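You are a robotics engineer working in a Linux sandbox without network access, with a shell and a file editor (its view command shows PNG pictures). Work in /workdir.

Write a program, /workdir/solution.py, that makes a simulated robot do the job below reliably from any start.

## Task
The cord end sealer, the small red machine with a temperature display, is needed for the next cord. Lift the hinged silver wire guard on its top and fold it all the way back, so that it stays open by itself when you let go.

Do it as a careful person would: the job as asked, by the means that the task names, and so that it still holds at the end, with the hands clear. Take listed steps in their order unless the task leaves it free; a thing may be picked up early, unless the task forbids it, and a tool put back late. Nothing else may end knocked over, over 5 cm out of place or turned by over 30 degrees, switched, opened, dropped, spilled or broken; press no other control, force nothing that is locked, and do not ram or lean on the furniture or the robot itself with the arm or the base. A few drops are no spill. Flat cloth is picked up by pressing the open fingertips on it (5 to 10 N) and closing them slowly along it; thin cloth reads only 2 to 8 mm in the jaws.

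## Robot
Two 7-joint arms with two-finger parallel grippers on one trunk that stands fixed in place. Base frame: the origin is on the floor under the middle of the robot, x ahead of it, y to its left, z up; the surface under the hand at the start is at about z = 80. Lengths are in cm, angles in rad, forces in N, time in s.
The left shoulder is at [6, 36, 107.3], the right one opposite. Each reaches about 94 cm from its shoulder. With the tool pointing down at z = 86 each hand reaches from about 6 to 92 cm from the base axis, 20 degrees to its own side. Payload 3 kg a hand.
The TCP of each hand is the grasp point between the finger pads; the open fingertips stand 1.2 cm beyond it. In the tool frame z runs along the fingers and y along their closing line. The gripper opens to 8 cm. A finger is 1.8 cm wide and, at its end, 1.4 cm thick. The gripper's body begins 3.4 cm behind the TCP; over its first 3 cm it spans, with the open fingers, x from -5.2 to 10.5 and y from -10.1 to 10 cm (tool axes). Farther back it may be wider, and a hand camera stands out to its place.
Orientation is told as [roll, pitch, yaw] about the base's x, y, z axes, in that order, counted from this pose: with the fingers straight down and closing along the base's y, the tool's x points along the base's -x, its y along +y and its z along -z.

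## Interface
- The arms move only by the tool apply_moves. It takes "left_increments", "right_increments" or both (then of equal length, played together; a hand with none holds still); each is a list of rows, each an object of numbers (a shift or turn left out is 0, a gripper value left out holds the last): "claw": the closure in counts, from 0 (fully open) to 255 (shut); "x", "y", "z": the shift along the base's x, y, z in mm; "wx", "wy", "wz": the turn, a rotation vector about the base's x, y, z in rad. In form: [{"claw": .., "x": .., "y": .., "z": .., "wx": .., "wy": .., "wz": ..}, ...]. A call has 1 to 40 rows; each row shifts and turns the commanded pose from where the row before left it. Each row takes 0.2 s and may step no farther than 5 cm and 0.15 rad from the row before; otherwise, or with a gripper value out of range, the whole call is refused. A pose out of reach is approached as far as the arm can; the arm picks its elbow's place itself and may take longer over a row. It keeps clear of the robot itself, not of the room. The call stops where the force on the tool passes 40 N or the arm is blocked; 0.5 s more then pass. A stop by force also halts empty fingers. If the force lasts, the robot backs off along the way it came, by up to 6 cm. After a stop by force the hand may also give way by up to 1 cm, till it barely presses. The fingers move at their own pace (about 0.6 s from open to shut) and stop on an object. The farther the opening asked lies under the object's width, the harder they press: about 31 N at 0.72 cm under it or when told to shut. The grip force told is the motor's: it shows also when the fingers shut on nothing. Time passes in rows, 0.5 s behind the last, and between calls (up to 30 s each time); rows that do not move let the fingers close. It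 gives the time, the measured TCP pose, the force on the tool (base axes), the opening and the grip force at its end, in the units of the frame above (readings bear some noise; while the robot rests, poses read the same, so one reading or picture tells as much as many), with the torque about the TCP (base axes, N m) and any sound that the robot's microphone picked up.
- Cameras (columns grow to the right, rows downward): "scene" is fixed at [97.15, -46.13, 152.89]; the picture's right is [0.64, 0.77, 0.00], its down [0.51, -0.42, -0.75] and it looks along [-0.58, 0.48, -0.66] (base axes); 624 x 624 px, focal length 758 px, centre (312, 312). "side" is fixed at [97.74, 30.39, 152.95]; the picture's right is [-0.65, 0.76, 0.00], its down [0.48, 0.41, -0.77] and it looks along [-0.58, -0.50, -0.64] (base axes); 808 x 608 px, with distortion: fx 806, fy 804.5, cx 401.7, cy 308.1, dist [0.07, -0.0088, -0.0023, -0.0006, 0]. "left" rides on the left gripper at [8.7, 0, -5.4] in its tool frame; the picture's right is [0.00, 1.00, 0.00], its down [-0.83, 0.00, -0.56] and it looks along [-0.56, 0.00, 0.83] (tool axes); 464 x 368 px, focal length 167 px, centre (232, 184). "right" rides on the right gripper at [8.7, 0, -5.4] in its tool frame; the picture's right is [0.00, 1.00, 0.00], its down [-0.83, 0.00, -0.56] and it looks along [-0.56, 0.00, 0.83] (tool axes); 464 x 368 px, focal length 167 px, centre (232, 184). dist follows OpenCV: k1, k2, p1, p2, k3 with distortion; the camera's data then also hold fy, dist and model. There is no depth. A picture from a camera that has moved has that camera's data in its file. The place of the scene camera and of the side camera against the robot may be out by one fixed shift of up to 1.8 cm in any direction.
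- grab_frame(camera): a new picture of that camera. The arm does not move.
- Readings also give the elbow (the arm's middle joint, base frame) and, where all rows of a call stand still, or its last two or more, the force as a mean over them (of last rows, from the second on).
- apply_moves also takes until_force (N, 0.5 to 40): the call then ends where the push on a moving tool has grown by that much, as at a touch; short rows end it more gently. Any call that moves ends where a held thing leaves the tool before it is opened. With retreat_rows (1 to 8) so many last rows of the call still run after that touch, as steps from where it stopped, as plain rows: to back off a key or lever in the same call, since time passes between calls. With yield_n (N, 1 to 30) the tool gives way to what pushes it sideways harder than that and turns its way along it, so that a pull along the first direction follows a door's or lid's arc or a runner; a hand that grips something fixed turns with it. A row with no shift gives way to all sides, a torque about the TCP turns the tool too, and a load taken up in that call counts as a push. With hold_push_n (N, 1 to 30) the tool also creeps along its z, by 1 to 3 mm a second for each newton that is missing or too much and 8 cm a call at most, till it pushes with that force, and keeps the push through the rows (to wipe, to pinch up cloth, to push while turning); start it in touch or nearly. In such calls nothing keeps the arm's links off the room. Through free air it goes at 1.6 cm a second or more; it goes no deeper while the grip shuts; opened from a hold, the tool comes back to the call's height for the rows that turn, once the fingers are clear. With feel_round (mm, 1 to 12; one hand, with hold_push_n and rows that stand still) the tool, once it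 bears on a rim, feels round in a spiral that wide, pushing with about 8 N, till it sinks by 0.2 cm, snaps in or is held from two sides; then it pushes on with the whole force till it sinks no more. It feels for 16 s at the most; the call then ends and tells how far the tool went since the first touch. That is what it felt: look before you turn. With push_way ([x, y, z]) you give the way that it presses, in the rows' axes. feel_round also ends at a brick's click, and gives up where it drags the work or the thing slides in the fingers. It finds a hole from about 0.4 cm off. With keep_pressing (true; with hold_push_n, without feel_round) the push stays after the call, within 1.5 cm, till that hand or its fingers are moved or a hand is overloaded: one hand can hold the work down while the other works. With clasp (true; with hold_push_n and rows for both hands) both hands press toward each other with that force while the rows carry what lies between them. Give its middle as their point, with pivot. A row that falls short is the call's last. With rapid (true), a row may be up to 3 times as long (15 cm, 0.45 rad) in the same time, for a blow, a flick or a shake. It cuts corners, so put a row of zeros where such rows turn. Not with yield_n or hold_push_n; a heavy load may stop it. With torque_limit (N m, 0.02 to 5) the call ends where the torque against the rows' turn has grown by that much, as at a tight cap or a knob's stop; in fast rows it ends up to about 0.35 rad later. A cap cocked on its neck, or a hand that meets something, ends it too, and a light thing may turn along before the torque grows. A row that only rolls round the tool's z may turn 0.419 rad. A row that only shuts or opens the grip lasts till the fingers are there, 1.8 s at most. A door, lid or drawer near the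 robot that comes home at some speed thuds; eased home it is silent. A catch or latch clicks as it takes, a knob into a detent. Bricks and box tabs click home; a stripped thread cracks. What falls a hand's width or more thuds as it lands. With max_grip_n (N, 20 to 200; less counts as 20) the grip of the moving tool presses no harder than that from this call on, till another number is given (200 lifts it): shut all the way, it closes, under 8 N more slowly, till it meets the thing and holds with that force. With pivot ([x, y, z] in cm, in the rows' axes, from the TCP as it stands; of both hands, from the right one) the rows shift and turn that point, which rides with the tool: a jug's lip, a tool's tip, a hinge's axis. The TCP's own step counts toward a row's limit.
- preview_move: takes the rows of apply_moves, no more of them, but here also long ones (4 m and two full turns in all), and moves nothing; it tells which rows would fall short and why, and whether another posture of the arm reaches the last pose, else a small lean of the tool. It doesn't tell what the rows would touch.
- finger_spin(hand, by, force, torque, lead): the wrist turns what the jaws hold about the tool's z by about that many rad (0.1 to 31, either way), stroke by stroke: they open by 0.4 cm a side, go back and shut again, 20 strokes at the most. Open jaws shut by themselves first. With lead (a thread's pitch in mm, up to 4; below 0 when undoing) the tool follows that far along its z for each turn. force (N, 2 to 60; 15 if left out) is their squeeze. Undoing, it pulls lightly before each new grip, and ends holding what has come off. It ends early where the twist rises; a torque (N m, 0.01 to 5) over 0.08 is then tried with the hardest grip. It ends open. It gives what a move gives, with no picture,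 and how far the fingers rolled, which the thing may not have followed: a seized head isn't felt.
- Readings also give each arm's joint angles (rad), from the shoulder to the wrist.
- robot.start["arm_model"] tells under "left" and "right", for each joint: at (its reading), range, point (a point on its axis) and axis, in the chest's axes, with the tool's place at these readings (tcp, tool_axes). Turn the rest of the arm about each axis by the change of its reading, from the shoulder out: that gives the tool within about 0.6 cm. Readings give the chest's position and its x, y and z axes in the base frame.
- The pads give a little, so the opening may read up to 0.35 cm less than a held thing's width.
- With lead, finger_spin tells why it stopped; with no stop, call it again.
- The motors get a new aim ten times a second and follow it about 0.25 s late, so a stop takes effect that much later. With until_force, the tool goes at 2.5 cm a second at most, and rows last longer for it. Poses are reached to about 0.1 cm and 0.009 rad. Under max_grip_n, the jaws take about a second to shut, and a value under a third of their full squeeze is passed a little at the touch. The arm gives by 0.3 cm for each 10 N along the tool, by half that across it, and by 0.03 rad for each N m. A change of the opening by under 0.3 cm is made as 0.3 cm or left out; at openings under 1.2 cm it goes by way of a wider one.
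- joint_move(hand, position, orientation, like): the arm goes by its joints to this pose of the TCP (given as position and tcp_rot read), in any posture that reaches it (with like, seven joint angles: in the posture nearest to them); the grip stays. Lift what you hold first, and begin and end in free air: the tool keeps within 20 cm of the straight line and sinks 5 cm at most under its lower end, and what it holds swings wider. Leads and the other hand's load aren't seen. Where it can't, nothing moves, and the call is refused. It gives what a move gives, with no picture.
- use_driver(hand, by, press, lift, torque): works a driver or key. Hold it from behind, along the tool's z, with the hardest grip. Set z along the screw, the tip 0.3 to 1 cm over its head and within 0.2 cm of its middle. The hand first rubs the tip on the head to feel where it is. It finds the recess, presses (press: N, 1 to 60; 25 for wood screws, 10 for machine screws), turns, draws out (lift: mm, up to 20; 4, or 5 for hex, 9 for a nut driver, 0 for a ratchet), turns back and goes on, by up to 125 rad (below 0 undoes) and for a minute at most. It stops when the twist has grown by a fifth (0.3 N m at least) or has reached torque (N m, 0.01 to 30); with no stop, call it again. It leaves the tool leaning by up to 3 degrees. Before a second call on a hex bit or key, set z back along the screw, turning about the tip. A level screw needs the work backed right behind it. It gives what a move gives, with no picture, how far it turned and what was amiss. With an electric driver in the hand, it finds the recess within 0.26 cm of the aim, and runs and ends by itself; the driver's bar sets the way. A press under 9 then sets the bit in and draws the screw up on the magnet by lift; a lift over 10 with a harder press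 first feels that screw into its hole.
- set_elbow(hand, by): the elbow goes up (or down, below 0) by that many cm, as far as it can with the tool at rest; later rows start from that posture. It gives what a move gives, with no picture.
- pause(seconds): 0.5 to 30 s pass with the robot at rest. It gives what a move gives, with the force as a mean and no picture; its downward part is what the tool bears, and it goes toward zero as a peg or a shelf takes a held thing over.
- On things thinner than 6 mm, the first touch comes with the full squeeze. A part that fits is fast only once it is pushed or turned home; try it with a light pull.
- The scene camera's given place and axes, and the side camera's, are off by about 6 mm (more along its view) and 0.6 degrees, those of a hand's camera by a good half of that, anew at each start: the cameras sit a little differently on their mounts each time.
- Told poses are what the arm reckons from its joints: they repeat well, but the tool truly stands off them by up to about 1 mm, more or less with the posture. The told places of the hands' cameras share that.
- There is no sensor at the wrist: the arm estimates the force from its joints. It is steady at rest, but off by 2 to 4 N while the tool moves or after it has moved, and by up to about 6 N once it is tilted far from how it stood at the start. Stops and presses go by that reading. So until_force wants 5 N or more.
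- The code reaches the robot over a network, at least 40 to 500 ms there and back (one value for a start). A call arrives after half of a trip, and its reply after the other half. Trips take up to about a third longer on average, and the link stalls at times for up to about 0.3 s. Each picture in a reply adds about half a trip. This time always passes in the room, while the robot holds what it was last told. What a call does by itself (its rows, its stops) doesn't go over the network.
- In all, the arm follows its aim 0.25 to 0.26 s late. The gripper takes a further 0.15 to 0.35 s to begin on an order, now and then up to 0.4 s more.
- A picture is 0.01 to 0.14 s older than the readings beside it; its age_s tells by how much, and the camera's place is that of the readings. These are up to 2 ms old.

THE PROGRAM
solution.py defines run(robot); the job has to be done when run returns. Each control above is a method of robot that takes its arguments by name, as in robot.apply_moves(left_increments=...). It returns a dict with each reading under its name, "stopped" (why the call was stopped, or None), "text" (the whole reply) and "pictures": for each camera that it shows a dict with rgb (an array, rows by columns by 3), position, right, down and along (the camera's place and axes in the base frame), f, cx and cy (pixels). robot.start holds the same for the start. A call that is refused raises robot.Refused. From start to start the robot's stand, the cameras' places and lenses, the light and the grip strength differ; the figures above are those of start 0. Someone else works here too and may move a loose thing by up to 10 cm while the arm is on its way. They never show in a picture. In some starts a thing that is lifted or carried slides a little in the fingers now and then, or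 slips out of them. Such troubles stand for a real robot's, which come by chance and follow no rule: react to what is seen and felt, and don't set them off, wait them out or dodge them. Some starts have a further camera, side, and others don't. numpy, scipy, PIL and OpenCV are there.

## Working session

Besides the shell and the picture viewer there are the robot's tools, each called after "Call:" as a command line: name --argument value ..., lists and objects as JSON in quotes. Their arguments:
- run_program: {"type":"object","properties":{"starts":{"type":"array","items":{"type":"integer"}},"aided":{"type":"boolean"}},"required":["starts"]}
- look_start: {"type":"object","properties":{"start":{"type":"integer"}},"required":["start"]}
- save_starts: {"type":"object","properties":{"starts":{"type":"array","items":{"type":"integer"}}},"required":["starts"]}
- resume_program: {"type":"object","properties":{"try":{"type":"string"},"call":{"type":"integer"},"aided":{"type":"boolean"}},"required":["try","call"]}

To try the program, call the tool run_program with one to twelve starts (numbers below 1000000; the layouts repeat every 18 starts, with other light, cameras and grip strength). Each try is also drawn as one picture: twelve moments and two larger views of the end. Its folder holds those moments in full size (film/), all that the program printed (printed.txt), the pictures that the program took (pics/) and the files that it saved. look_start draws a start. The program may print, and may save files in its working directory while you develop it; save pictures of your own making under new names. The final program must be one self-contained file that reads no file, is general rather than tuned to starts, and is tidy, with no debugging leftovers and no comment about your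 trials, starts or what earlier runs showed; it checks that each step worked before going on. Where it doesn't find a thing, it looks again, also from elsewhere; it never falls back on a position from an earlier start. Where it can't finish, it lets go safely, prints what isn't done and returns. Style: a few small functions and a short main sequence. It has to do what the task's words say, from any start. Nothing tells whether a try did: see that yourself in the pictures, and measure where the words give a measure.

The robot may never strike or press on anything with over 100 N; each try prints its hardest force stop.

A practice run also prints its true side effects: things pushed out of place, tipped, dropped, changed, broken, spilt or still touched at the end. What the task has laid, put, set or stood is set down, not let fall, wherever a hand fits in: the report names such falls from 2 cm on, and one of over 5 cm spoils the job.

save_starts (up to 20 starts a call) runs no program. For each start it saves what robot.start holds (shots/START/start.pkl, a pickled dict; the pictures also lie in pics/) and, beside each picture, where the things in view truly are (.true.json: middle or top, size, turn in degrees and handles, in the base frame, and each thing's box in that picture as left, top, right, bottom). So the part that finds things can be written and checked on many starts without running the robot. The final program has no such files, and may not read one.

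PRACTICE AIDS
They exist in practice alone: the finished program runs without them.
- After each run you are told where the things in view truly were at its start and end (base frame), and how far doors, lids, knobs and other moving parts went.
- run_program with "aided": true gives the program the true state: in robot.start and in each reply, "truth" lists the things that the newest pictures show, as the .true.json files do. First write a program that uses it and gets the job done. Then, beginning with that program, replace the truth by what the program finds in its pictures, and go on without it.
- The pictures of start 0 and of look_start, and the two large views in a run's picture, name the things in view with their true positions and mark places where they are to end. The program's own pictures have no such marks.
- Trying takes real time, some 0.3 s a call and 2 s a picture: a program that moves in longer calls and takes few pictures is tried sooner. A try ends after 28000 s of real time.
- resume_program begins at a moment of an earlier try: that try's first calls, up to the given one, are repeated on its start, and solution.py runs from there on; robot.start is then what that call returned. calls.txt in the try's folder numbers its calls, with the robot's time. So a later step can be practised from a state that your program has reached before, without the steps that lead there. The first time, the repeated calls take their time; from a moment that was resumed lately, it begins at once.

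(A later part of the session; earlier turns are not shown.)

View /tmp/m_scene0.png

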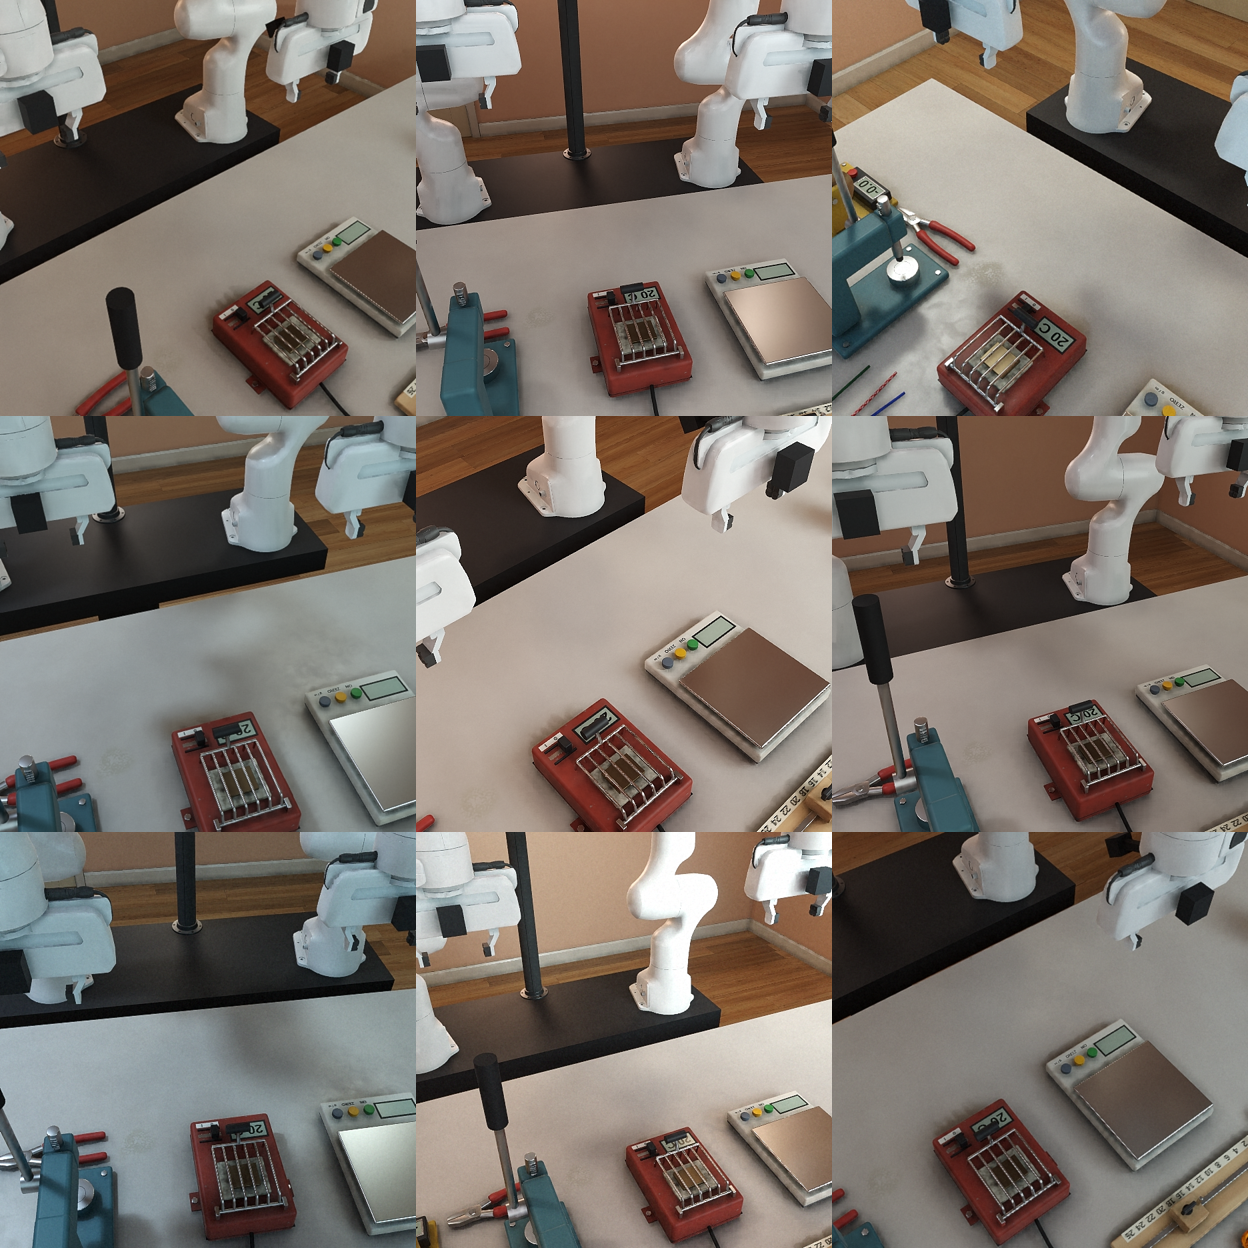

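View /tmp/m_scene1.png

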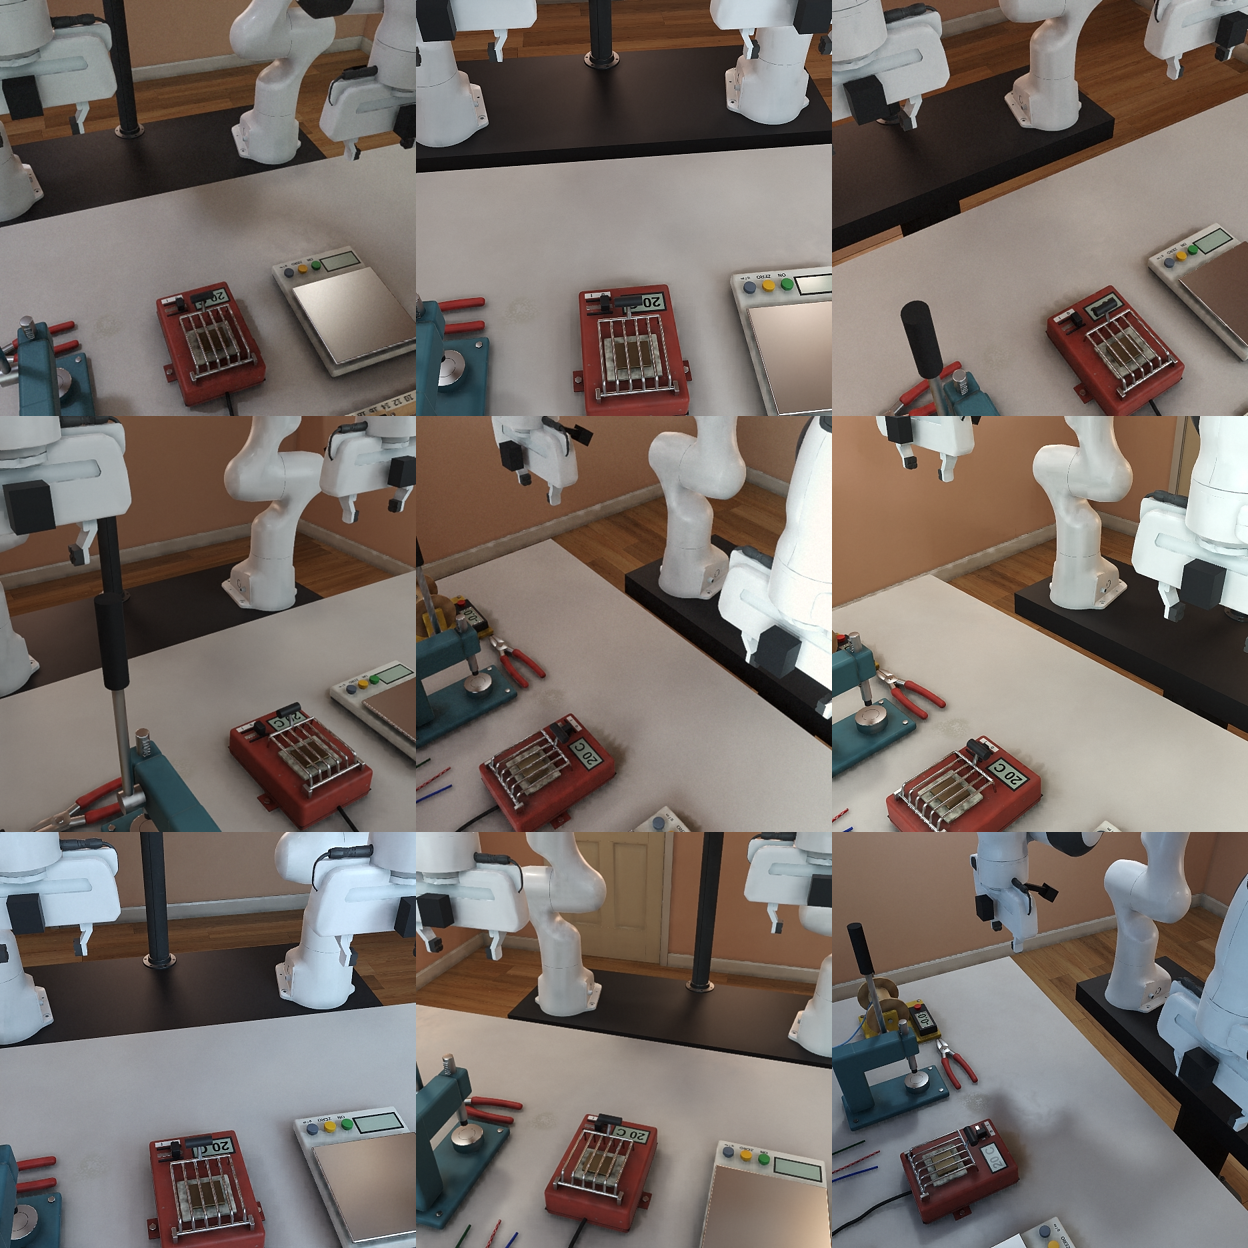

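View /tmp/m_left0.png

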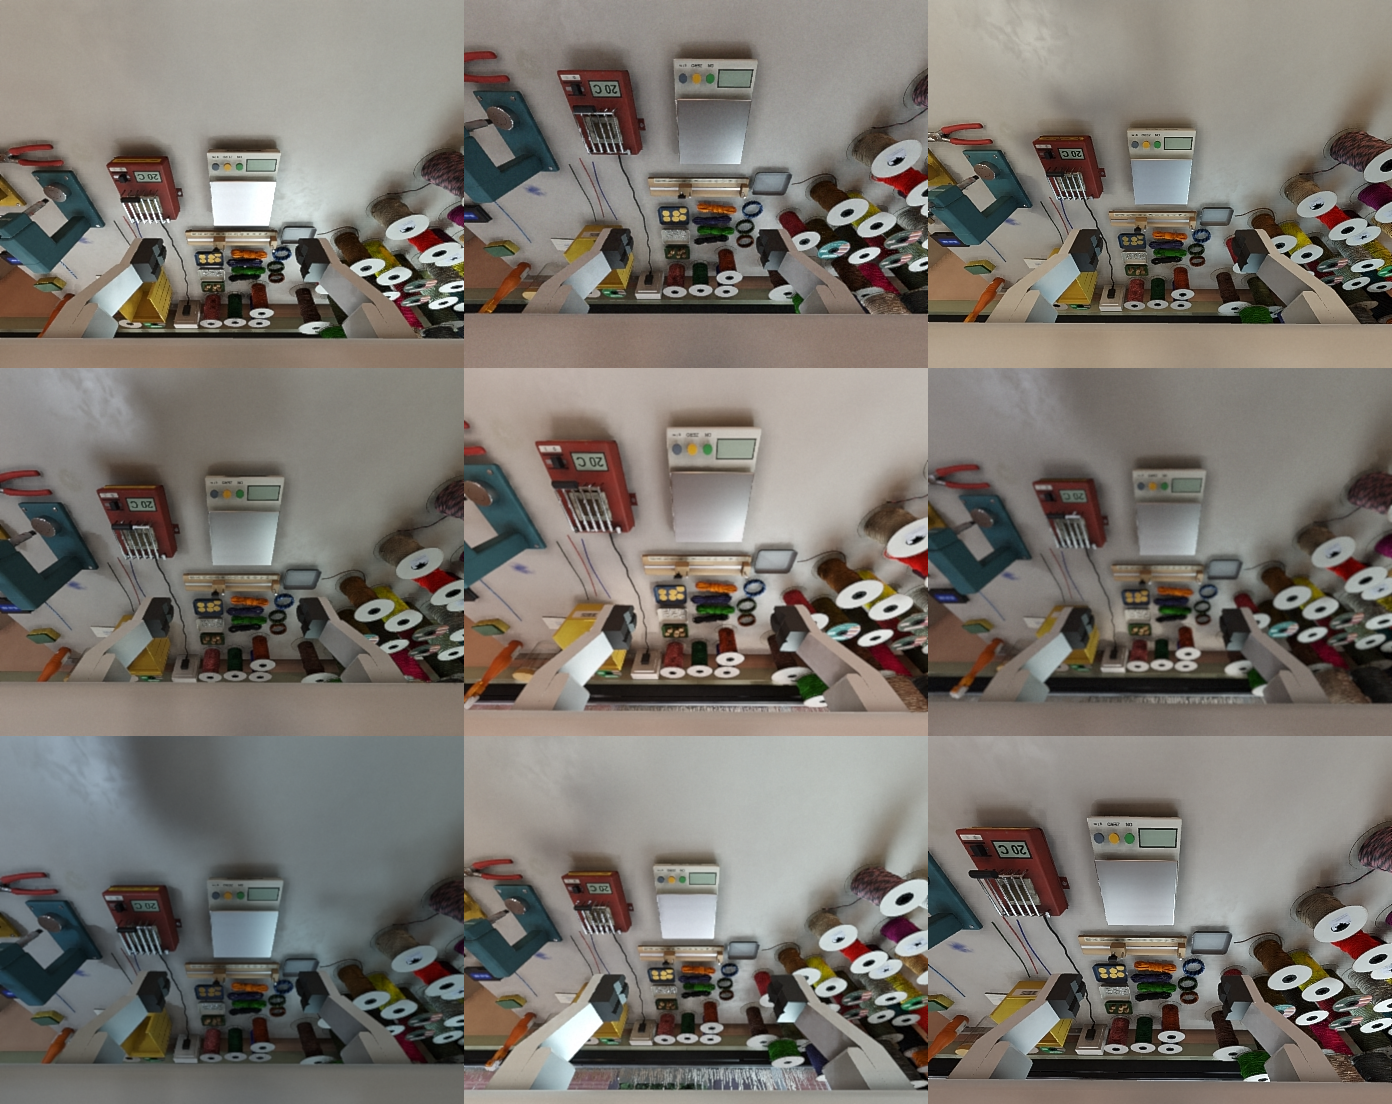

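```bash
cd /workdir; python3 -c "
from PIL import Image
import pickle,json
im=Image.new('RGB',(1500,1000))
for i,(s,c) in enumerate([(0,'scene'),(10,'scene'),(17,'scene'),(14,'scene'),(4,'scene'),(16,'scene')]):
    d=pickle.load(open(f'shots/{s}/start.pkl','rb'))
    t=[t for t in json.load(open(f'shots/{s}/pics/000_{c}.true.json'))['things'] if 'guard' in t['name']][0]
    b=t['box'];cx=(b[0]+b[2])//2;cy=(b[1]+b[3])//2
    im.paste(Image.fromarray(d['pictures'][c]['rgb']).crop((cx-110,cy-110,cx+110,cy+110)).resize((500,500),Image.LANCZOS),((i%3)*500,(i//3)*500))
im.save('/tmp/z.png')
"
```

```text
(no output)
```

View /tmp/z.png

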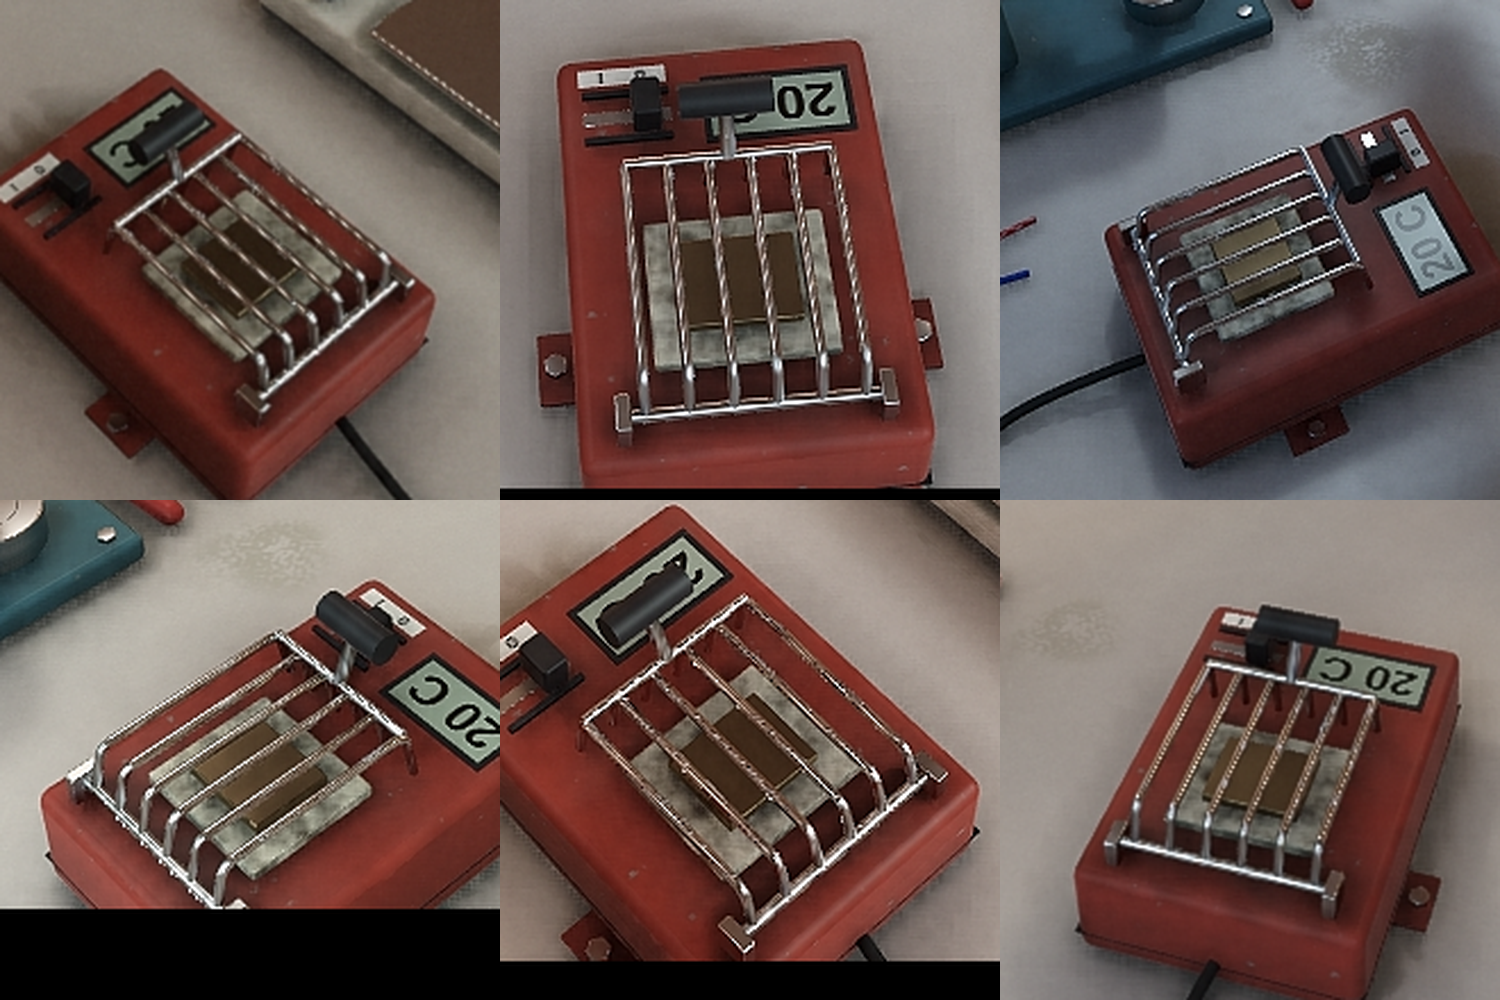

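```bash
mkdir -p /workdir/dev; cd /workdir; cat > solution.py <<'E'
import pickle
import numpy as np
from scipy.spatial.transform import Rotation as Rot

def pose(rep, hand):
    return np.array(rep[hand+'_position']), Rot.from_euler('xyz', rep[hand+'_tcp_rot'])

def rows_to(p0, r0, p1, r1, step=3.0, turn=0.1, claw=None):
    w = (r1*r0.inv()).as_rotvec(); d = np.asarray(p1)-p0
    n = int(max(1, np.ceil(np.linalg.norm(d)/step), np.ceil(np.linalg.norm(w)/turn)))
    row = dict(zip(('x','y','z','wx','wy','wz'), map(float, [*(d*10/n), *(w/n)])))
    if claw is not None: row['claw']=claw
    return [dict(row) for _ in range(n)]

def tilt(deg): return Rot.from_euler('y', -deg, degrees=True)

def run(robot):
    rep = robot.start
    g = [t for t in rep['truth'] if 'guard' in t['name']][0]
    H = np.array(g['handles'][0]); P = np.array(g['pivot'])
    hand = 'left' if H[1] > 0 else 'right'
    other = 'right' if hand=='left' else 'left'
    shots=[]
    def show(tag, r):
        gg=[t for t in r.get('truth',[]) if 'guard' in t['name']]
        print(tag, r['clock'], r[hand+'_position'], r[hand+'_tcp_rot'], 'F', r[hand+'_wrist_force'], 'M', r[hand+'_moment'], r[hand+'_opening'], r[hand+'_grasp_force'], r['stopped'], [(t['now'],t['handles']) for t in gg], list(r['pictures']))
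        shots.append((tag,{k:v for k,v in r.items()}))
    def go(p, r, h=hand, tag='go', step=3.0, claw=None, **kw):
        nonlocal rep
        rep = robot.apply_moves(**{h+'_increments': rows_to(*pose(rep,h), p, r, step=step, claw=claw)}, **kw)
        show(tag, rep)
    p,r = pose(rep, other)
    go([45, 35 if other=='left' else -35, p[2]], r, other)
    print(rep['text'])
    go(H+[0,0,18], tilt(0), tag='look')
    go(H+[4,0,8], tilt(0), tag='look')
    go(H+[0,0,6], tilt(0), tag='look')
    # reach
    def arc(a): return P + Rot.from_euler('y', a, degrees=True).apply(H-P)
    for t in (0,10,20,30,40,50):
        rows = rows_to(*pose(rep,hand), H, tilt(t), step=100, turn=5)
        for a in range(15,106,15):
            rows += rows_to(arc(a-15), tilt(t), arc(a), tilt(t), step=100)
        print(t, robot.preview_move(**{hand+'_increments':rows})['text'])
    T=35
    back = tilt(T).apply([0,0,1])
    go(H+5*back, tilt(T), tag='pre')
    go(H, tilt(T), tag='at', step=1.0)
    rep = robot.apply_moves(**{hand+'_increments':[{'claw':255}]}, max_grip_n=20); show('shut', rep)
    print(rep['text'])
    for a in range(15,106,15):
        rows=[]
        for b in (a-10,a-5,a): rows += rows_to(arc(b-5), tilt(T), arc(b), tilt(T))
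        rep = robot.apply_moves(**{hand+'_increments':rows}); show(f'arc{a}', rep)
        if rep['stopped']: break
    rep = robot.apply_moves(**{hand+'_increments':[{'claw':0}]}); show('open', rep)
    p,r = pose(rep,hand)
    go(p+6*back, r, tag='back')
    go(H+[4,0,18], tilt(0), tag='look')
    rep = robot.pause(seconds=3); show('end', rep)
    pickle.dump(shots, open('shots.pkl','wb'))
E
```

```text
(no output)
```

Call:
run_program --starts '[0,3]' --aided true

```text
start 0: the program ran to its end; ended at 32 s after 24 calls; force stops 0; side effects: none; picture: runs/002_start0/film.png
truly, at the start (base frame, cm): sealer's wire guard middle [69.8, -7.5, 88.2], turned to -0.0 degrees (shut 0.0, open 105.0); press lever middle [73.0, -35.5, 107.0], turned to -0.0 degrees (shut 0.0, open 72.0); scale's ZERO key middle [61.3, 13.7, 83.8], slid to -0.0 (shut 0.0, open 0.4); scale's ON key middle [61.3, 16.5, 83.8], slid to -0.0 (shut 0.0, open 0.4); scale's gram and metre key middle [61.3, 10.9, 83.8], slid to -0.0 (shut 0.0, open 0.4); press ram middle [69.5, -32.0, 93.0], slid to 0.0 (shut -0.1, open 2.4); scale pan middle [72.9, 17.5, 84.1], slid to -0.0 (shut -0.2, open 0.8); cord scale middle [69.5, 17.5, 81.5], turned -90.0 degrees; sealer's switch middle [63.2, -10.4, 85.8], slid to 0.0 (shut 0.0, open 1.6); pliers middle [59.2, -36.6, 80.8], turned -87.0 degrees
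truly, at the end (base frame, cm): sealer's wire guard middle [80.5, -7.5, 91.8], turned to 105.0 degrees (shut 0.0, open 105.0); sealer's switch middle [63.2, -10.4, 85.8], slid to 0.0 (shut 0.0, open 1.6); press lever middle [73.0, -35.5, 107.0], turned to -0.0 degrees (shut 0.0, open 72.0); press ram middle [69.5, -32.0, 93.0], slid to 0.0 (shut -0.1, open 2.4); scale's gram and metre key middle [61.3, 10.9, 83.8], slid to -0.0 (shut 0.0, open 0.4); scale's ZERO key middle [61.3, 13.7, 83.8], slid to -0.0 (shut 0.0, open 0.4); scale pan middle [72.9, 17.5, 84.1], slid to -0.0 (shut -0.2, open 0.8); jig's thumb screw middle [90.5, 9.6, 85.8], turned to 0.0 degrees (shut 0.0, open 90.0); scale's ON key middle [61.3, 16.5, 83.8], slid to -0.0 (shut 0.0, open 0.4); cord scale middle [69.5, 17.5, 81.5], turned -90.0 degrees; jig's sliding post middle [90.6, 10.5, 82.9], slid to 0.0 (shut 0.0, open 8.0); royal blue cord length middle [94.2, -16.7, 80.2]; red and white cord length middle [93.0, -19.5, 80.2]; forest green cord length middle [95.0, -23.2, 80.2]; bracelet jig middle [90.5, 14.5, 83.1], turned -90.0 degrees; pliers middle [59.2, -36.6, 80.8], turned -87.0 degrees
truly, parts that move: sealer's wire guard turns from 0 (shut) to 105 (open) degrees: -0 at the start, -0 to 105 on the way, 105 at the end; press lever turns from 0 (shut) to 72 (open) degrees: -0 at the start, -0 to -0 on the way, -0 at the end; scale's ZERO key slides from 0 (shut) to 4 (open) mm: -0 at the start, -0 to -0 on the way, -0 at the end; scale's ON key slides from 0 (shut) to 4 (open) mm: -0 at the start, -0 to -0 on the way, -0 at the end; scale's gram and metre key slides from 0 (shut) to 4 (open) mm: -0 at the start, -0 to -0 on the way, -0 at the end; press ram slides from -1 (shut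) to 24 (open) mm: 0 at the start, 0 to 0 on the way, 0 at the end; scale pan slides from -2 (shut) to 8 (open) mm: -0 at the start, -0 to -0 on the way, -0 at the end; sealer's switch slides from 0 (shut) to 16 (open) mm: 0 at the start, 0 to 0 on the way, 0 at the end
, [[66.1, -7.5, 90.1]])] []
clock: 14.9
left_position: [45.0, 35.0, 113.29]
left_tcp_rot: [0.0, 0.0, 0.0]
left_wrist_force: [-0.5, 0.5, -0.3]
left_mean force: [-0.55, 0.49, -0.27]
left_moment: [-0.21, -0.22, 0.09]
left_opening: 8.01
left_grasp_force: 0.1
left_joint angles: [0.18, -0.532, -0.133, 2.431, -0.07, 1.241, 0.089]
left_elbow: [-2.7, 38.69, 138.69]
right_position: [66.1, -7.62, 90.1]
right_tcp_rot: [-0.002, -0.607, 0.0]
right_wrist_force: [-0.8, -4.0, -0.3]
right_mean force: [0.82, -1.74, -1.9]
right_moment: [-0.02, -0.01, 0.15]
right_opening: 4.95
right_grasp_force: 17.9
right_joint angles: [0.574, 0.466, -0.197, 2.035, -1.042, 0.173, 1.415]
right_elbow: [24.89, -25.7, 131.88]
right joints allow a turn about the tool's z of: [2.269, -5.236]
chest position: [0.01, -0.01, 107.3]
chest axes: [[1.0, 0.0, 0.0], [0.0, 1.0, 0.0001], [0.0, -0.0001, 1.0]]
arc15 16.2 [67.5, -7.64, 92.63] [-0.004, -0.606, 0.002] F [-0.7, -2.9, -1.2] M [-0.07, 0.03, 0.22] 4.96 18.6 None [(14.8, [[67.5, -7.5, 92.6]])] []
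arc30 17.4 [69.62, -7.64, 94.77] [-0.004, -0.604, 0.002] F [-0.9, -3.6, 0.1] M [-0.05, 0.05, -0.01] 4.96 18.0 None [(30.2, [[69.6, -7.5, 94.8]])] []
arc45 18.7 [72.09, -7.65, 96.22] [-0.004, -0.604, 0.002] F [-1.4, -3.5, -2.5] M [0.01, -0.23, 0.16] 4.96 17.9 None [(44.8, [[72.1, -7.5, 96.2]])] []
arc60 19.9 [74.94, -7.65, 97.02] [-0.003, -0.605, 0.002] F [-2.7, -3.3, -2.1] M [-0.14, -0.22, -0.02] 4.96 18.1 None [(60.0, [[74.9, -7.5, 97.0]])] []
arc75 21.1 [77.83, -7.65, 97.04] [-0.003, -0.607, 0.002] F [-1.2, -2.6, -1.6] M [-0.19, -0.18, -0.01] 4.96 18.1 None [(74.8, [[77.8, -7.5, 97.0]])] []
arc90 22.4 [80.71, -7.63, 96.32] [-0.003, -0.604, 0.002] F [-0.2, -3.6, 0.0] M [-0.18, 0.12, -0.02] 4.96 17.6 None [(90.0, [[80.7, -7.5, 96.3]])] []
arc105 23.7 [83.24, -7.64, 94.87] [-0.004, -0.606, 0.001] F [-0.3, -1.2, -1.4] M [-0.39, -0.1, -0.19] 4.96 18.1 None [(104.9, [[83.2, -7.5, 94.9]])] []
open 25.1 [83.25, -7.5, 94.89] [-0.004, -0.607, 0.001] F [-1.1, -0.3, -3.7] M [-0.05, -0.23, 0.03] 7.96 0.0 None [(105.0, [[83.2, -7.5, 94.9]])] []
back 26.2 [79.82, -7.55, 99.72] [-0.004, -0.607, 0.001] F [1.6, 0.3, -0.7] M [-0.05, 0.15, 0.08] 7.96 0.1 None [(105.0, [[83.2, -7.5, 94.9]])] []
look 28.4 [70.06, -7.43, 108.25] [0.0, -0.007, 0.0] F [-1.0, -0.8, -1.4] M [0.02, -0.02, -0.13] 7.96 0.0 None [(105.0, [[83.2, -7.5, 94.9]])] []
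end 32.0 [70.08, -7.45, 108.24] [0.0, -0.007, 0.0] F [-0.8, -0.1, -1.0] M [-0.05, 0.01, -0.12] 7.96 0.0 None [(105.0, [[83.2, -7.5, 94.9]])] []

start 3: the program ran to its end; ended at 40 s after 24 calls; force stops 0; side effects: none; picture: runs/002_start3/film.png
truly, at the start (base frame, cm): sealer's wire guard middle [74.8, 2.5, 88.2], turned to -0.0 degrees (shut 0.0, open 105.0); press lever middle [78.0, -25.5, 107.0], turned to -0.0 degrees (shut 0.0, open 72.0); press ram middle [74.5, -22.0, 93.0], slid to 0.0 (shut -0.1, open 2.4); scale's ZERO key middle [66.3, 23.7, 83.8], slid to -0.0 (shut 0.0, open 0.4); scale's ON key middle [66.3, 26.5, 83.8], slid to -0.0 (shut 0.0, open 0.4); scale's gram and metre key middle [66.3, 20.9, 83.8], slid to -0.0 (shut 0.0, open 0.4); scale pan middle [77.9, 27.5, 84.1], slid to -0.0 (shut -0.2, open 0.8); pliers middle [64.2, -26.6, 80.8], turned -87.0 degrees; sealer's switch middle [68.2, -0.4, 85.8], slid to 0.0 (shut 0.0, open 1.6); cord scale middle [74.5, 27.5, 81.5], turned -90.0 degrees; jig's thumb screw middle [95.5, 19.6, 85.8], turned to 0.0 degrees (shut 0.0, open 90.0); counter's reset key middle [66.7, -46.5, 84.2], slid to -0.0 (shut 0.0, open 0.4); winder's crank middle [75.0, -45.2, 88.6], turned to -0.0 degrees (shut 0.0, open 360.0); jig's sliding post middle [95.6, 20.5, 82.9], slid to 0.0 (shut 0.0, open 8.0)
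truly, at the end (base frame, cm): sealer's wire guard middle [85.5, 2.5, 91.8], turned to 105.0 degrees (shut 0.0, open 105.0); sealer's switch middle [68.2, -0.4, 85.8], slid to 0.0 (shut 0.0, open 1.6); press lever middle [78.0, -25.5, 107.0], turned to -0.0 degrees (shut 0.0, open 72.0); press ram middle [74.5, -22.0, 93.0], slid to 0.0 (shut -0.1, open 2.4); scale's gram and metre key middle [66.3, 20.9, 83.8], slid to -0.0 (shut 0.0, open 0.4); scale's ZERO key middle [66.3, 23.7, 83.8], slid to -0.0 (shut 0.0, open 0.4); jig's thumb screw middle [95.5, 19.6, 85.8], turned to 0.0 degrees (shut 0.0, open 90.0); scale pan middle [77.9, 27.5, 84.1], slid to -0.0 (shut -0.2, open 0.8); scale's ON key middle [66.3, 26.5, 83.8], slid to -0.0 (shut 0.0, open 0.4); cord scale middle [74.5, 27.5, 81.5], turned -90.0 degrees; counter's reset key middle [66.7, -46.5, 84.2], slid to -0.0 (shut 0.0, open 0.4); jig's sliding post middle [95.6, 20.5, 82.9], slid to 0.0 (shut 0.0, open 8.0); pliers middle [64.2, -26.6, 80.8], turned -87.0 degrees; royal blue cord length middle [99.2, -6.7, 80.2]; red and white cord length middle [98.0, -9.5, 80.2]; winder's crank middle [75.0, -45.2, 88.6], turned to -0.0 degrees (shut 0.0, open 360.0)
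truly, parts that move: sealer's wire guard turns from 0 (shut) to 105 (open) degrees: -0 at the start, -0 to 105 on the way, 105 at the end; press lever turns from 0 (shut) to 72 (open) degrees: -0 at the start, -0 to -0 on the way, -0 at the end; press ram slides from -1 (shut) to 24 (open) mm: 0 at the start, 0 to 0 on the way, 0 at the end; scale's ZERO key slides from 0 (shut) to 4 (open) mm: -0 at the start, -0 to -0 on the way, -0 at the end; scale's ON key slides from 0 (shut) to 4 (open) mm: -0 at the start, -0 to -0 on the way, -0 at the end; scale's gram and metre key slides from 0 (shut) to 4 (open) mm: -0 at the start, -0 to -0 on the way, -0 at the end; scale pan slides from -2 (shut) to 8 (open) mm: -0 at the start, -0 to -0 on the way, -0 at the end; sealer's switch slides from 0 (shut) to 16 (open) mm: 0 at the start, 0 to 0 on the way, 0 at the end
] M [-0.12, 0.01, 0.2] 4.96 18.0 None [(0.0, [[71.1, 2.5, 90.1]])] []
clock: 18.7
left_position: [71.08, 2.48, 90.07]
left_tcp_rot: [0.007, -0.611, 0.001]
left_wrist_force: [-2.1, -2.2, 0.9]
left_mean force: [-1.39, -0.29, 0.98]
left_moment: [-0.12, 0.01, 0.2]
left_opening: 4.96
left_grasp_force: 18.0
left_joint angles: [0.679, 0.627, -0.248, 1.808, -0.696, 0.239, 1.162]
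left_elbow: [26.7, 21.89, 128.2]
right_position: [44.95, -34.93, 111.94]
right_tcp_rot: [0.0, 0.0, 0.0]
right_wrist_force: [-0.8, 0.7, 0.2]
right_mean force: [-0.78, 0.75, 0.19]
right_moment: [-0.07, -0.12, 0.05]
right_opening: 8.0
right_grasp_force: 0.1
right_joint angles: [0.155, -0.525, -0.112, 2.463, -0.061, 1.204, 0.08]
right_elbow: [-2.51, -38.29, 138.69]
left joints allow a turn about the tool's z of: [5.061, -2.094]
chest position: [0.0, -0.01, 107.3]
chest axes: [[1.0, 0.0, 0.0], [0.0, 1.0, 0.0001], [0.0, -0.0001, 1.0]]
arc15 20.3 [72.47, 2.48, 92.55] [0.012, -0.609, -0.002] F [-0.5, -3.0, -2.3] M [-0.11, -0.08, -0.08] 4.96 18.2 None [(14.7, [[72.5, 2.5, 92.6]])] []
arc30 21.9 [74.57, 2.48, 94.69] [0.012, -0.609, -0.002] F [-0.6, -3.4, -0.4] M [0.15, 0.04, 0.07] 4.96 18.8 None [(30.0, [[74.6, 2.5, 94.7]])] []
arc45 23.4 [77.14, 2.46, 96.17] [0.012, -0.609, -0.002] F [-0.4, -2.5, -0.7] M [0.06, 0.11, -0.02] 4.96 18.8 None [(45.2, [[77.1, 2.5, 96.2]])] []
arc60 25.0 [79.9, 2.47, 96.94] [0.012, -0.611, -0.002] F [-1.6, -3.9, -1.7] M [0.06, -0.02, -0.19] 4.96 18.4 None [(59.8, [[79.9, 2.5, 97.0]])] []
arc75 26.6 [82.84, 2.48, 96.95] [0.012, -0.609, -0.002] F [-2.0, -3.2, 0.1] M [-0.13, 0.02, -0.15] 4.96 18.0 None [(75.0, [[82.9, 2.5, 97.0]])] []
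arc90 28.2 [85.63, 2.46, 96.21] [0.012, -0.609, 0.0] F [-2.2, -3.4, 0.5] M [-0.11, 0.09, -0.12] 4.96 18.2 None [(89.8, [[85.7, 2.5, 96.3]])] []
arc105 29.8 [88.16, 2.46, 94.79] [0.012, -0.611, 0.0] F [-2.8, -3.7, -0.1] M [-0.05, 0.09, -0.04] 4.96 18.4 None [(104.8, [[88.2, 2.5, 94.9]])] []
open 31.4 [88.2, 2.55, 94.79] [0.007, -0.616, 0.002] F [-1.2, 0.1, 0.1] M [-0.09, -0.16, 0.0] 8.0 0.1 None [(105.0, [[88.2, 2.5, 94.9]])] []
back 32.9 [84.79, 2.55, 99.71] [0.005, -0.618, 0.002] F [-1.0, 0.4, 0.7] M [-0.23, 0.04, -0.02] 8.0 0.0 None [(105.0, [[88.2, 2.5, 94.9]])] []
look 35.3 [75.14, 2.43, 108.19] [-0.005, 0.0, 0.0] F [0.7, 0.4, -0.2] M [-0.04, 0.2, -0.17] 8.0 0.0 None [(105.0, [[88.2, 2.5, 94.9]])] []
end 39.3 [75.16, 2.46, 108.15] [-0.003, 0.002, 0.0] F [0.6, -0.3, -0.1] M [0.03, 0.09, -0.01] 8.0 0.1 None [(105.0, [[88.2, 2.5, 94.9]])] []
```

View /workdir/runs/002_start0/film.png

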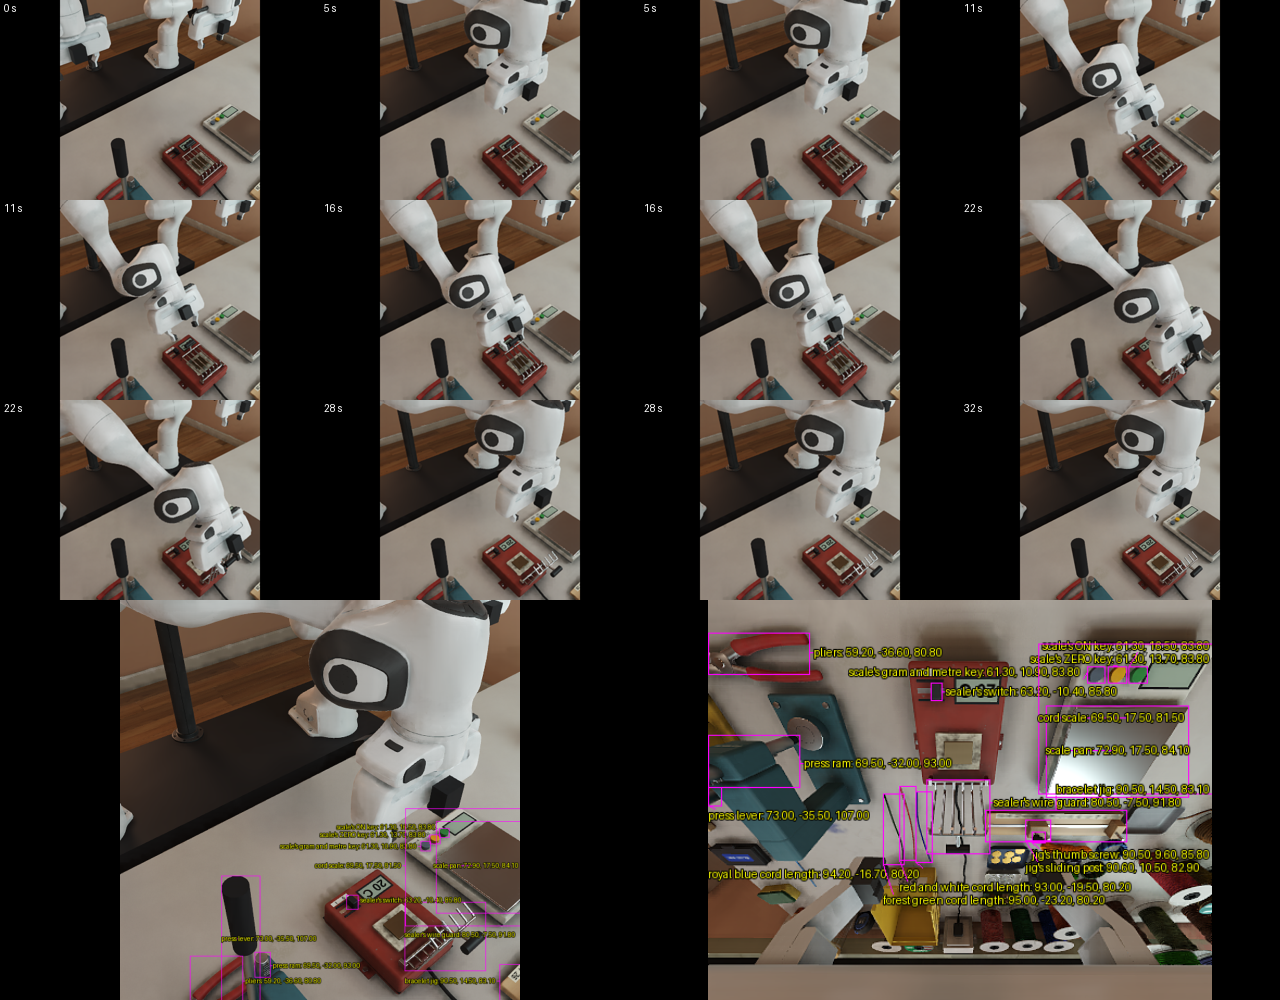

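```bash
cd /workdir; ls runs/002_start0 runs/002_start0/*/; cat runs/002_start0/calls.txt | cut -c1-160; grep -v '^left_\|^right_\|^chest' runs/002_start0/printed.txt | head -30 | cut -c1-600; echo; grep -v '^left_\|^right_\|^chest' runs/002_start3/printed.txt | head -22 | cut -c1-700
```

```text
runs/002_start0:
calls.txt
film
film.png
pics
printed.txt
shots.pkl
solution.py

runs/002_start0/film/:
00_0s.png
01_5s.png
02_5s.png
03_11s.png
04_11s.png
05_16s.png
06_16s.png
07_22s.png
08_22s.png
09_28s.png
10_28s.png
11_32s.png

runs/002_start0/pics/:
000_left.json
000_left.png
000_right.json
000_right.png
000_scene.json
000_scene.png
000_side.json
000_side.png
1 2.5 s apply_moves
2 5.3 s apply_moves
3 6.8 s apply_moves
4 7.9 s apply_moves
5 8.1 s preview_move
6 8.2 s preview_move
7 8.4 s preview_move
8 8.5 s preview_move
9 8.6 s preview_move
10 8.8 s preview_move
11 10.8 s apply_moves
12 12.5 s apply_moves
13 14.9 s apply_moves
14 16.2 s apply_moves
15 17.4 s apply_moves
16 18.7 s apply_moves
17 19.9 s apply_moves
18 21.1 s apply_moves
19 22.4 s apply_moves
20 23.7 s apply_moves
21 25.1 s apply_moves
22 26.2 s apply_moves
23 28.4 s apply_moves
24 32.0 s pause
go 2.5 [44.02, -29.86, 116.76] [0.002, 0.0, -0.003] F [0.4, -0.3, -2.3] M [-0.01, 0.12, 0.0] 8.01 0.0 None [(-0.0, [[66.1, -7.5, 90.1]])] []
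clock: 2.5
left joints allow a turn about the tool's z of: [4.712, -2.967]
look 5.3 [66.12, -7.51, 108.09] [-0.002, 0.002, -0.003] F [-0.5, 0.0, -1.4] M [-0.18, 0.0, -0.11] 8.01 0.0 None [(-0.0, [[66.1, -7.5, 90.1]])] []
look 6.8 [70.05, -7.53, 98.04] [0.005, 0.002, 0.007] F [0.1, 0.8, -2.3] M [-0.04, 0.16, 0.19] 8.01 0.0 None [(-0.0, [[66.1, -7.5, 90.1]])] []
look 7.9 [66.09, -7.5, 96.14] [0.0, -0.009, -0.003] F [-0.1, -0.7, -1.0] M [0.17, 0.1, 0.07] 8.01 0.1 None [(-0.0, [[66.1, -7.5, 90.1]])] []
0 right hand would fall short: row 8 (row 8: the arm is stretched; short by 3.0 cm and 0.0 rad; no clear posture reaches the last pose from here; it does with the tool turned by [0.367, -0.367, 0.0] rad about the base axes)
10 every row is in reach
20 every row is in reach
30 every row is in reach
40 every row is in reach
50 every row is in reach
pre 10.8 [63.26, -7.43, 94.15] [0.0, -0.609, 0.0] F [0.6, -0.3, 0.0] M [-0.04, 0.12, 0.11] 8.01 0.1 None [(-0.0, [[66.1, -7.5, 90.1]])] []
at 12.5 [66.09, -7.52, 90.1] [0.0, -0.605, 0.0] F [1.4, -0.8, -2.7] M [-0.05, 0.01, 0.15] 8.01 0.2 None [(-0.0, [[66.1, -7.5, 90.1]])] []
shut 14.9 [66.1, -7.62, 90.1] [-0.002, -0.607, 0.0] F [-0.8, -4.0, -0.3] M [-0.02, -0.01, 0.15] 4.95 17.9 None [(-0.0, [[66.1, -7.5, 90.1]])] []
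clock: 14.9
right joints allow a turn about the tool's z of: [2.269, -5.236]
arc15 16.2 [67.5, -7.64, 92.63] [-0.004, -0.606, 0.002] F [-0.7, -2.9, -1.2] M [-0.07, 0.03, 0.22] 4.96 18.6 None [(14.8, [[67.5, -7.5, 92.6]])] []
arc30 17.4 [69.62, -7.64, 94.77] [-0.004, -0.604, 0.002] F [-0.9, -3.6, 0.1] M [-0.05, 0.05, -0.01] 4.96 18.0 None [(30.2, [[69.6, -7.5, 94.8]])] []
arc45 18.7 [72.09, -7.65, 96.22] [-0.004, -0.604, 0.002] F [-1.4, -3.5, -2.5] M [0.01, -0.23, 0.16] 4.96 17.9 None [(44.8, [[72.1, -7.5, 96.2]])] []
arc60 19.9 [74.94, -7.65, 97.02] [-0.003, -0.605, 0.002] F [-2.7, -3.3, -2.1] M [-0.14, -0.22, -0.02] 4.96 18.1 None [(60.0, [[74.9, -7.5, 97.0]])] []
arc75 21.1 [77.83, -7.65, 97.04] [-0.003, -0.607, 0.002] F [-1.2, -2.6, -1.6] M [-0.19, -0.18, -0.01] 4.96 18.1 None [(74.8, [[77.8, -7.5, 97.0]])] []
arc90 22.4 [80.71, -7.63, 96.32] [-0.003, -0.604, 0.002] F [-0.2, -3.6, 0.0] M [-0.18, 0.12, -0.02] 4.96 17.6 None [(90.0, [[80.7, -7.5, 96.3]])] []
arc105 23.7 [83.24, -7.64, 94.87] [-0.004, -0.606, 0.001] F [-0.3, -1.2, -1.4] M [-0.39, -0.1, -0.19] 4.96 18.1 None [(104.9, [[83.2, -7.5, 94.9]])] []
open 25.1 [83.25, -7.5, 94.89] [-0.004, -0.607, 0.001] F [-1.1, -0.3, -3.7] M [-0.05, -0.23, 0.03] 7.96 0.0 None [(105.0, [[83.2, -7.5, 94.9]])] []
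back 26.2 [79.82, -7.55, 99.72] [-0.004, -0.607, 0.001] F [1.6, 0.3, -0.7] M [-0.05, 0.15, 0.08] 7.96 0.1 None [(105.0, [[83.2, -7.5, 94.9]])] []
look 28.4 [70.06, -7.43, 108.25] [0.0, -0.007, 0.0] F [-1.0, -0.8, -1.4] M [0.02, -0.02, -0.13] 7.96 0.0 None [(105.0, [[83.2, -7.5, 94.9]])] []
end 32.0 [70.08, -7.45, 108.24] [0.0, -0.007, 0.0] F [-0.8, -0.1, -1.0] M [-0.05, 0.01, -0.12] 7.96 0.0 None [(105.0, [[83.2, -7.5, 94.9]])] []

go 2.2 [65.12, 25.07, 115.21] [0.0, -0.002, 0.0] F [0.1, 0.0, 0.4] M [-0.08, -0.05, -0.11] 8.0 0.0 None [(-0.0, [[71.1, 2.5, 90.1]])] []
clock: 2.2
right joints allow a turn about the tool's z of: [2.967, -4.712]
look 5.1 [71.05, 2.41, 108.05] [0.0, 0.0, 0.0] F [-0.6, 0.4, -0.2] M [0.01, 0.12, -0.06] 8.0 0.1 None [(-0.0, [[71.1, 2.5, 90.1]])] []
look 7.0 [75.03, 2.6, 98.09] [0.0, 0.0, 0.0] F [0.1, -0.2, 0.6] M [0.26, 0.05, 0.08] 8.0 0.1 None [(-0.0, [[71.1, 2.5, 90.1]])] []
look 8.4 [71.09, 2.5, 96.16] [-0.002, -0.004, 0.0] F [0.8, 0.3, 0.7] M [-0.05, 0.15, -0.04] 8.0 0.1 None [(-0.0, [[71.1, 2.5, 90.1]])] []
0 left hand would fall short: row 5, 6, 7, 8 (row 5: the arm is stretched; short by 1.5 cm and 0.0 rad; no clear posture reaches the last pose from here)
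10 left hand would fall short: row 6, 7, 8 (row 6: the arm is stretched; short by 0.6 cm and 0.0 rad; no clear posture reaches the last pose from here)
20 left hand would fall short: row 8 (row 8: the arm is stretched; short by 2.9 cm and 0.0 rad; no clear posture reaches the last pose from here)
30 every row is in reach
40 every row is in reach
50 every row is in reach
pre 13.7 [68.28, 2.43, 94.25] [-0.002, -0.604, -0.002] F [0.2, 1.2, 0.2] M [-0.43, 0.16, 0.02] 8.0 0.1 None [(-0.0, [[71.1, 2.5, 90.1]])] []
at 15.9 [71.07, 2.56, 90.02] [0.009, -0.611, 0.003] F [-1.3, 0.4, 1.2] M [-0.23, -0.06, 0.03] 8.0 0.0 None [(-0.0, [[71.1, 2.5, 90.1]])] []
shut 18.7 [71.08, 2.48, 90.07] [0.007, -0.611, 0.001] F [-2.1, -2.2, 0.9] M [-0.12, 0.01, 0.2] 4.96 18.0 None [(0.0, [[71.1, 2.5, 90.1]])] []
clock: 18.7
left joints allow a turn about the tool's z of: [5.061, -2.094]
arc15 20.3 [72.47, 2.48, 92.55] [0.012, -0.609, -0.002] F [-0.5, -3.0, -2.3] M [-0.11, -0.08, -0.08] 4.96 18.2 None [(14.7, [[72.5, 2.5, 92.6]])] []
arc30 21.9 [74.57, 2.48, 94.69] [0.012, -0.609, -0.002] F [-0.6, -3.4, -0.4] M [0.15, 0.04, 0.07] 4.96 18.8 None [(30.0, [[74.6, 2.5, 94.7]])] []
arc45 23.4 [77.14, 2.46, 96.17] [0.012, -0.609, -0.002] F [-0.4, -2.5, -0.7] M [0.06, 0.11, -0.02] 4.96 18.8 None [(45.2, [[77.1, 2.5, 96.2]])] []
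arc60 25.0 [79.9, 2.47, 96.94] [0.012, -0.611, -0.002] F [-1.6, -3.9, -1.7] M [0.06, -0.02, -0.19] 4.96 18.4 None [(59.8, [[79.9, 2.5, 97.0]])] []
arc75 26.6 [82.84, 2.48, 96.95] [0.012, -0.609, -0.002] F [-2.0, -3.2, 0.1] M [-0.13, 0.02, -0.15] 4.96 18.0 None [(75.0, [[82.9, 2.5, 97.0]])] []
```

```bash
cd /workdir; python3 - <<'E'
s=open('solution.py').read()
a=s.index("    go(H+[0,0,18], tilt(0), tag='look')")
s=s[:a]+'''    def snap(tag, cams=None):
        for c in cams or [hand]:
            r = robot.grab_frame(camera=c)
            shots.append((tag+'_'+c, dict(r)))
    def arc(a): return P + Rot.from_euler('y', a, degrees=True).apply(H-P)
    for i,(d,t) in enumerate([([0,0,16],0),([8,0,14],-15),([12,0,10],-34),([4,0,8],0),([4,6,8],0),([4,-6,8],0),([0,0,6],0),([-4,0,6],15)]):
        go(H+d, tilt(t), tag='mv'); snap(f'look{i}')
    T=35
    back = tilt(T).apply([0,0,1])
    go(H+5*back, tilt(T), tag='pre'); snap('pre')
    go(H, tilt(T), tag='at', step=1.0); snap('at')
    rep = robot.apply_moves(**{hand+'_increments':[{'claw':255}]}, max_grip_n=20); show('shut', rep)
    snap('shut',[hand,'scene','side'])
    for a in range(15,106,15):
        rows=[]
        for b in (a-10,a-5,a): rows += rows_to(arc(b-5), tilt(T), arc(b), tilt(T))
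        rep = robot.apply_moves(**{hand+'_increments':rows}); show(f'arc{a}', rep)
        if a in (45,75,105): snap(f'arc{a}',[hand,'scene'])
        if rep['stopped']: break
    rep = robot.apply_moves(**{hand+'_increments':[{'claw':0}]}); show('open', rep)
    p,r = pose(rep,hand)
    go(p+6*back, r, tag='back'); snap('back')
    for i,(d,t) in enumerate([([10,0,16],15),([4,0,16],0),([0,0,12],15),([0,6,12],15)]):
        go(H+d, tilt(t), tag='mv'); snap(f'end{i}')
    pickle.dump(shots, open('shots.pkl','wb'))
'''
s=s.replace("    print(rep['text'])\n","").replace("shots.append((tag,{k:v for k,v in r.items()}))","pass")
open('solution.py','w').write(s)
E
```

```text
(no output)
```

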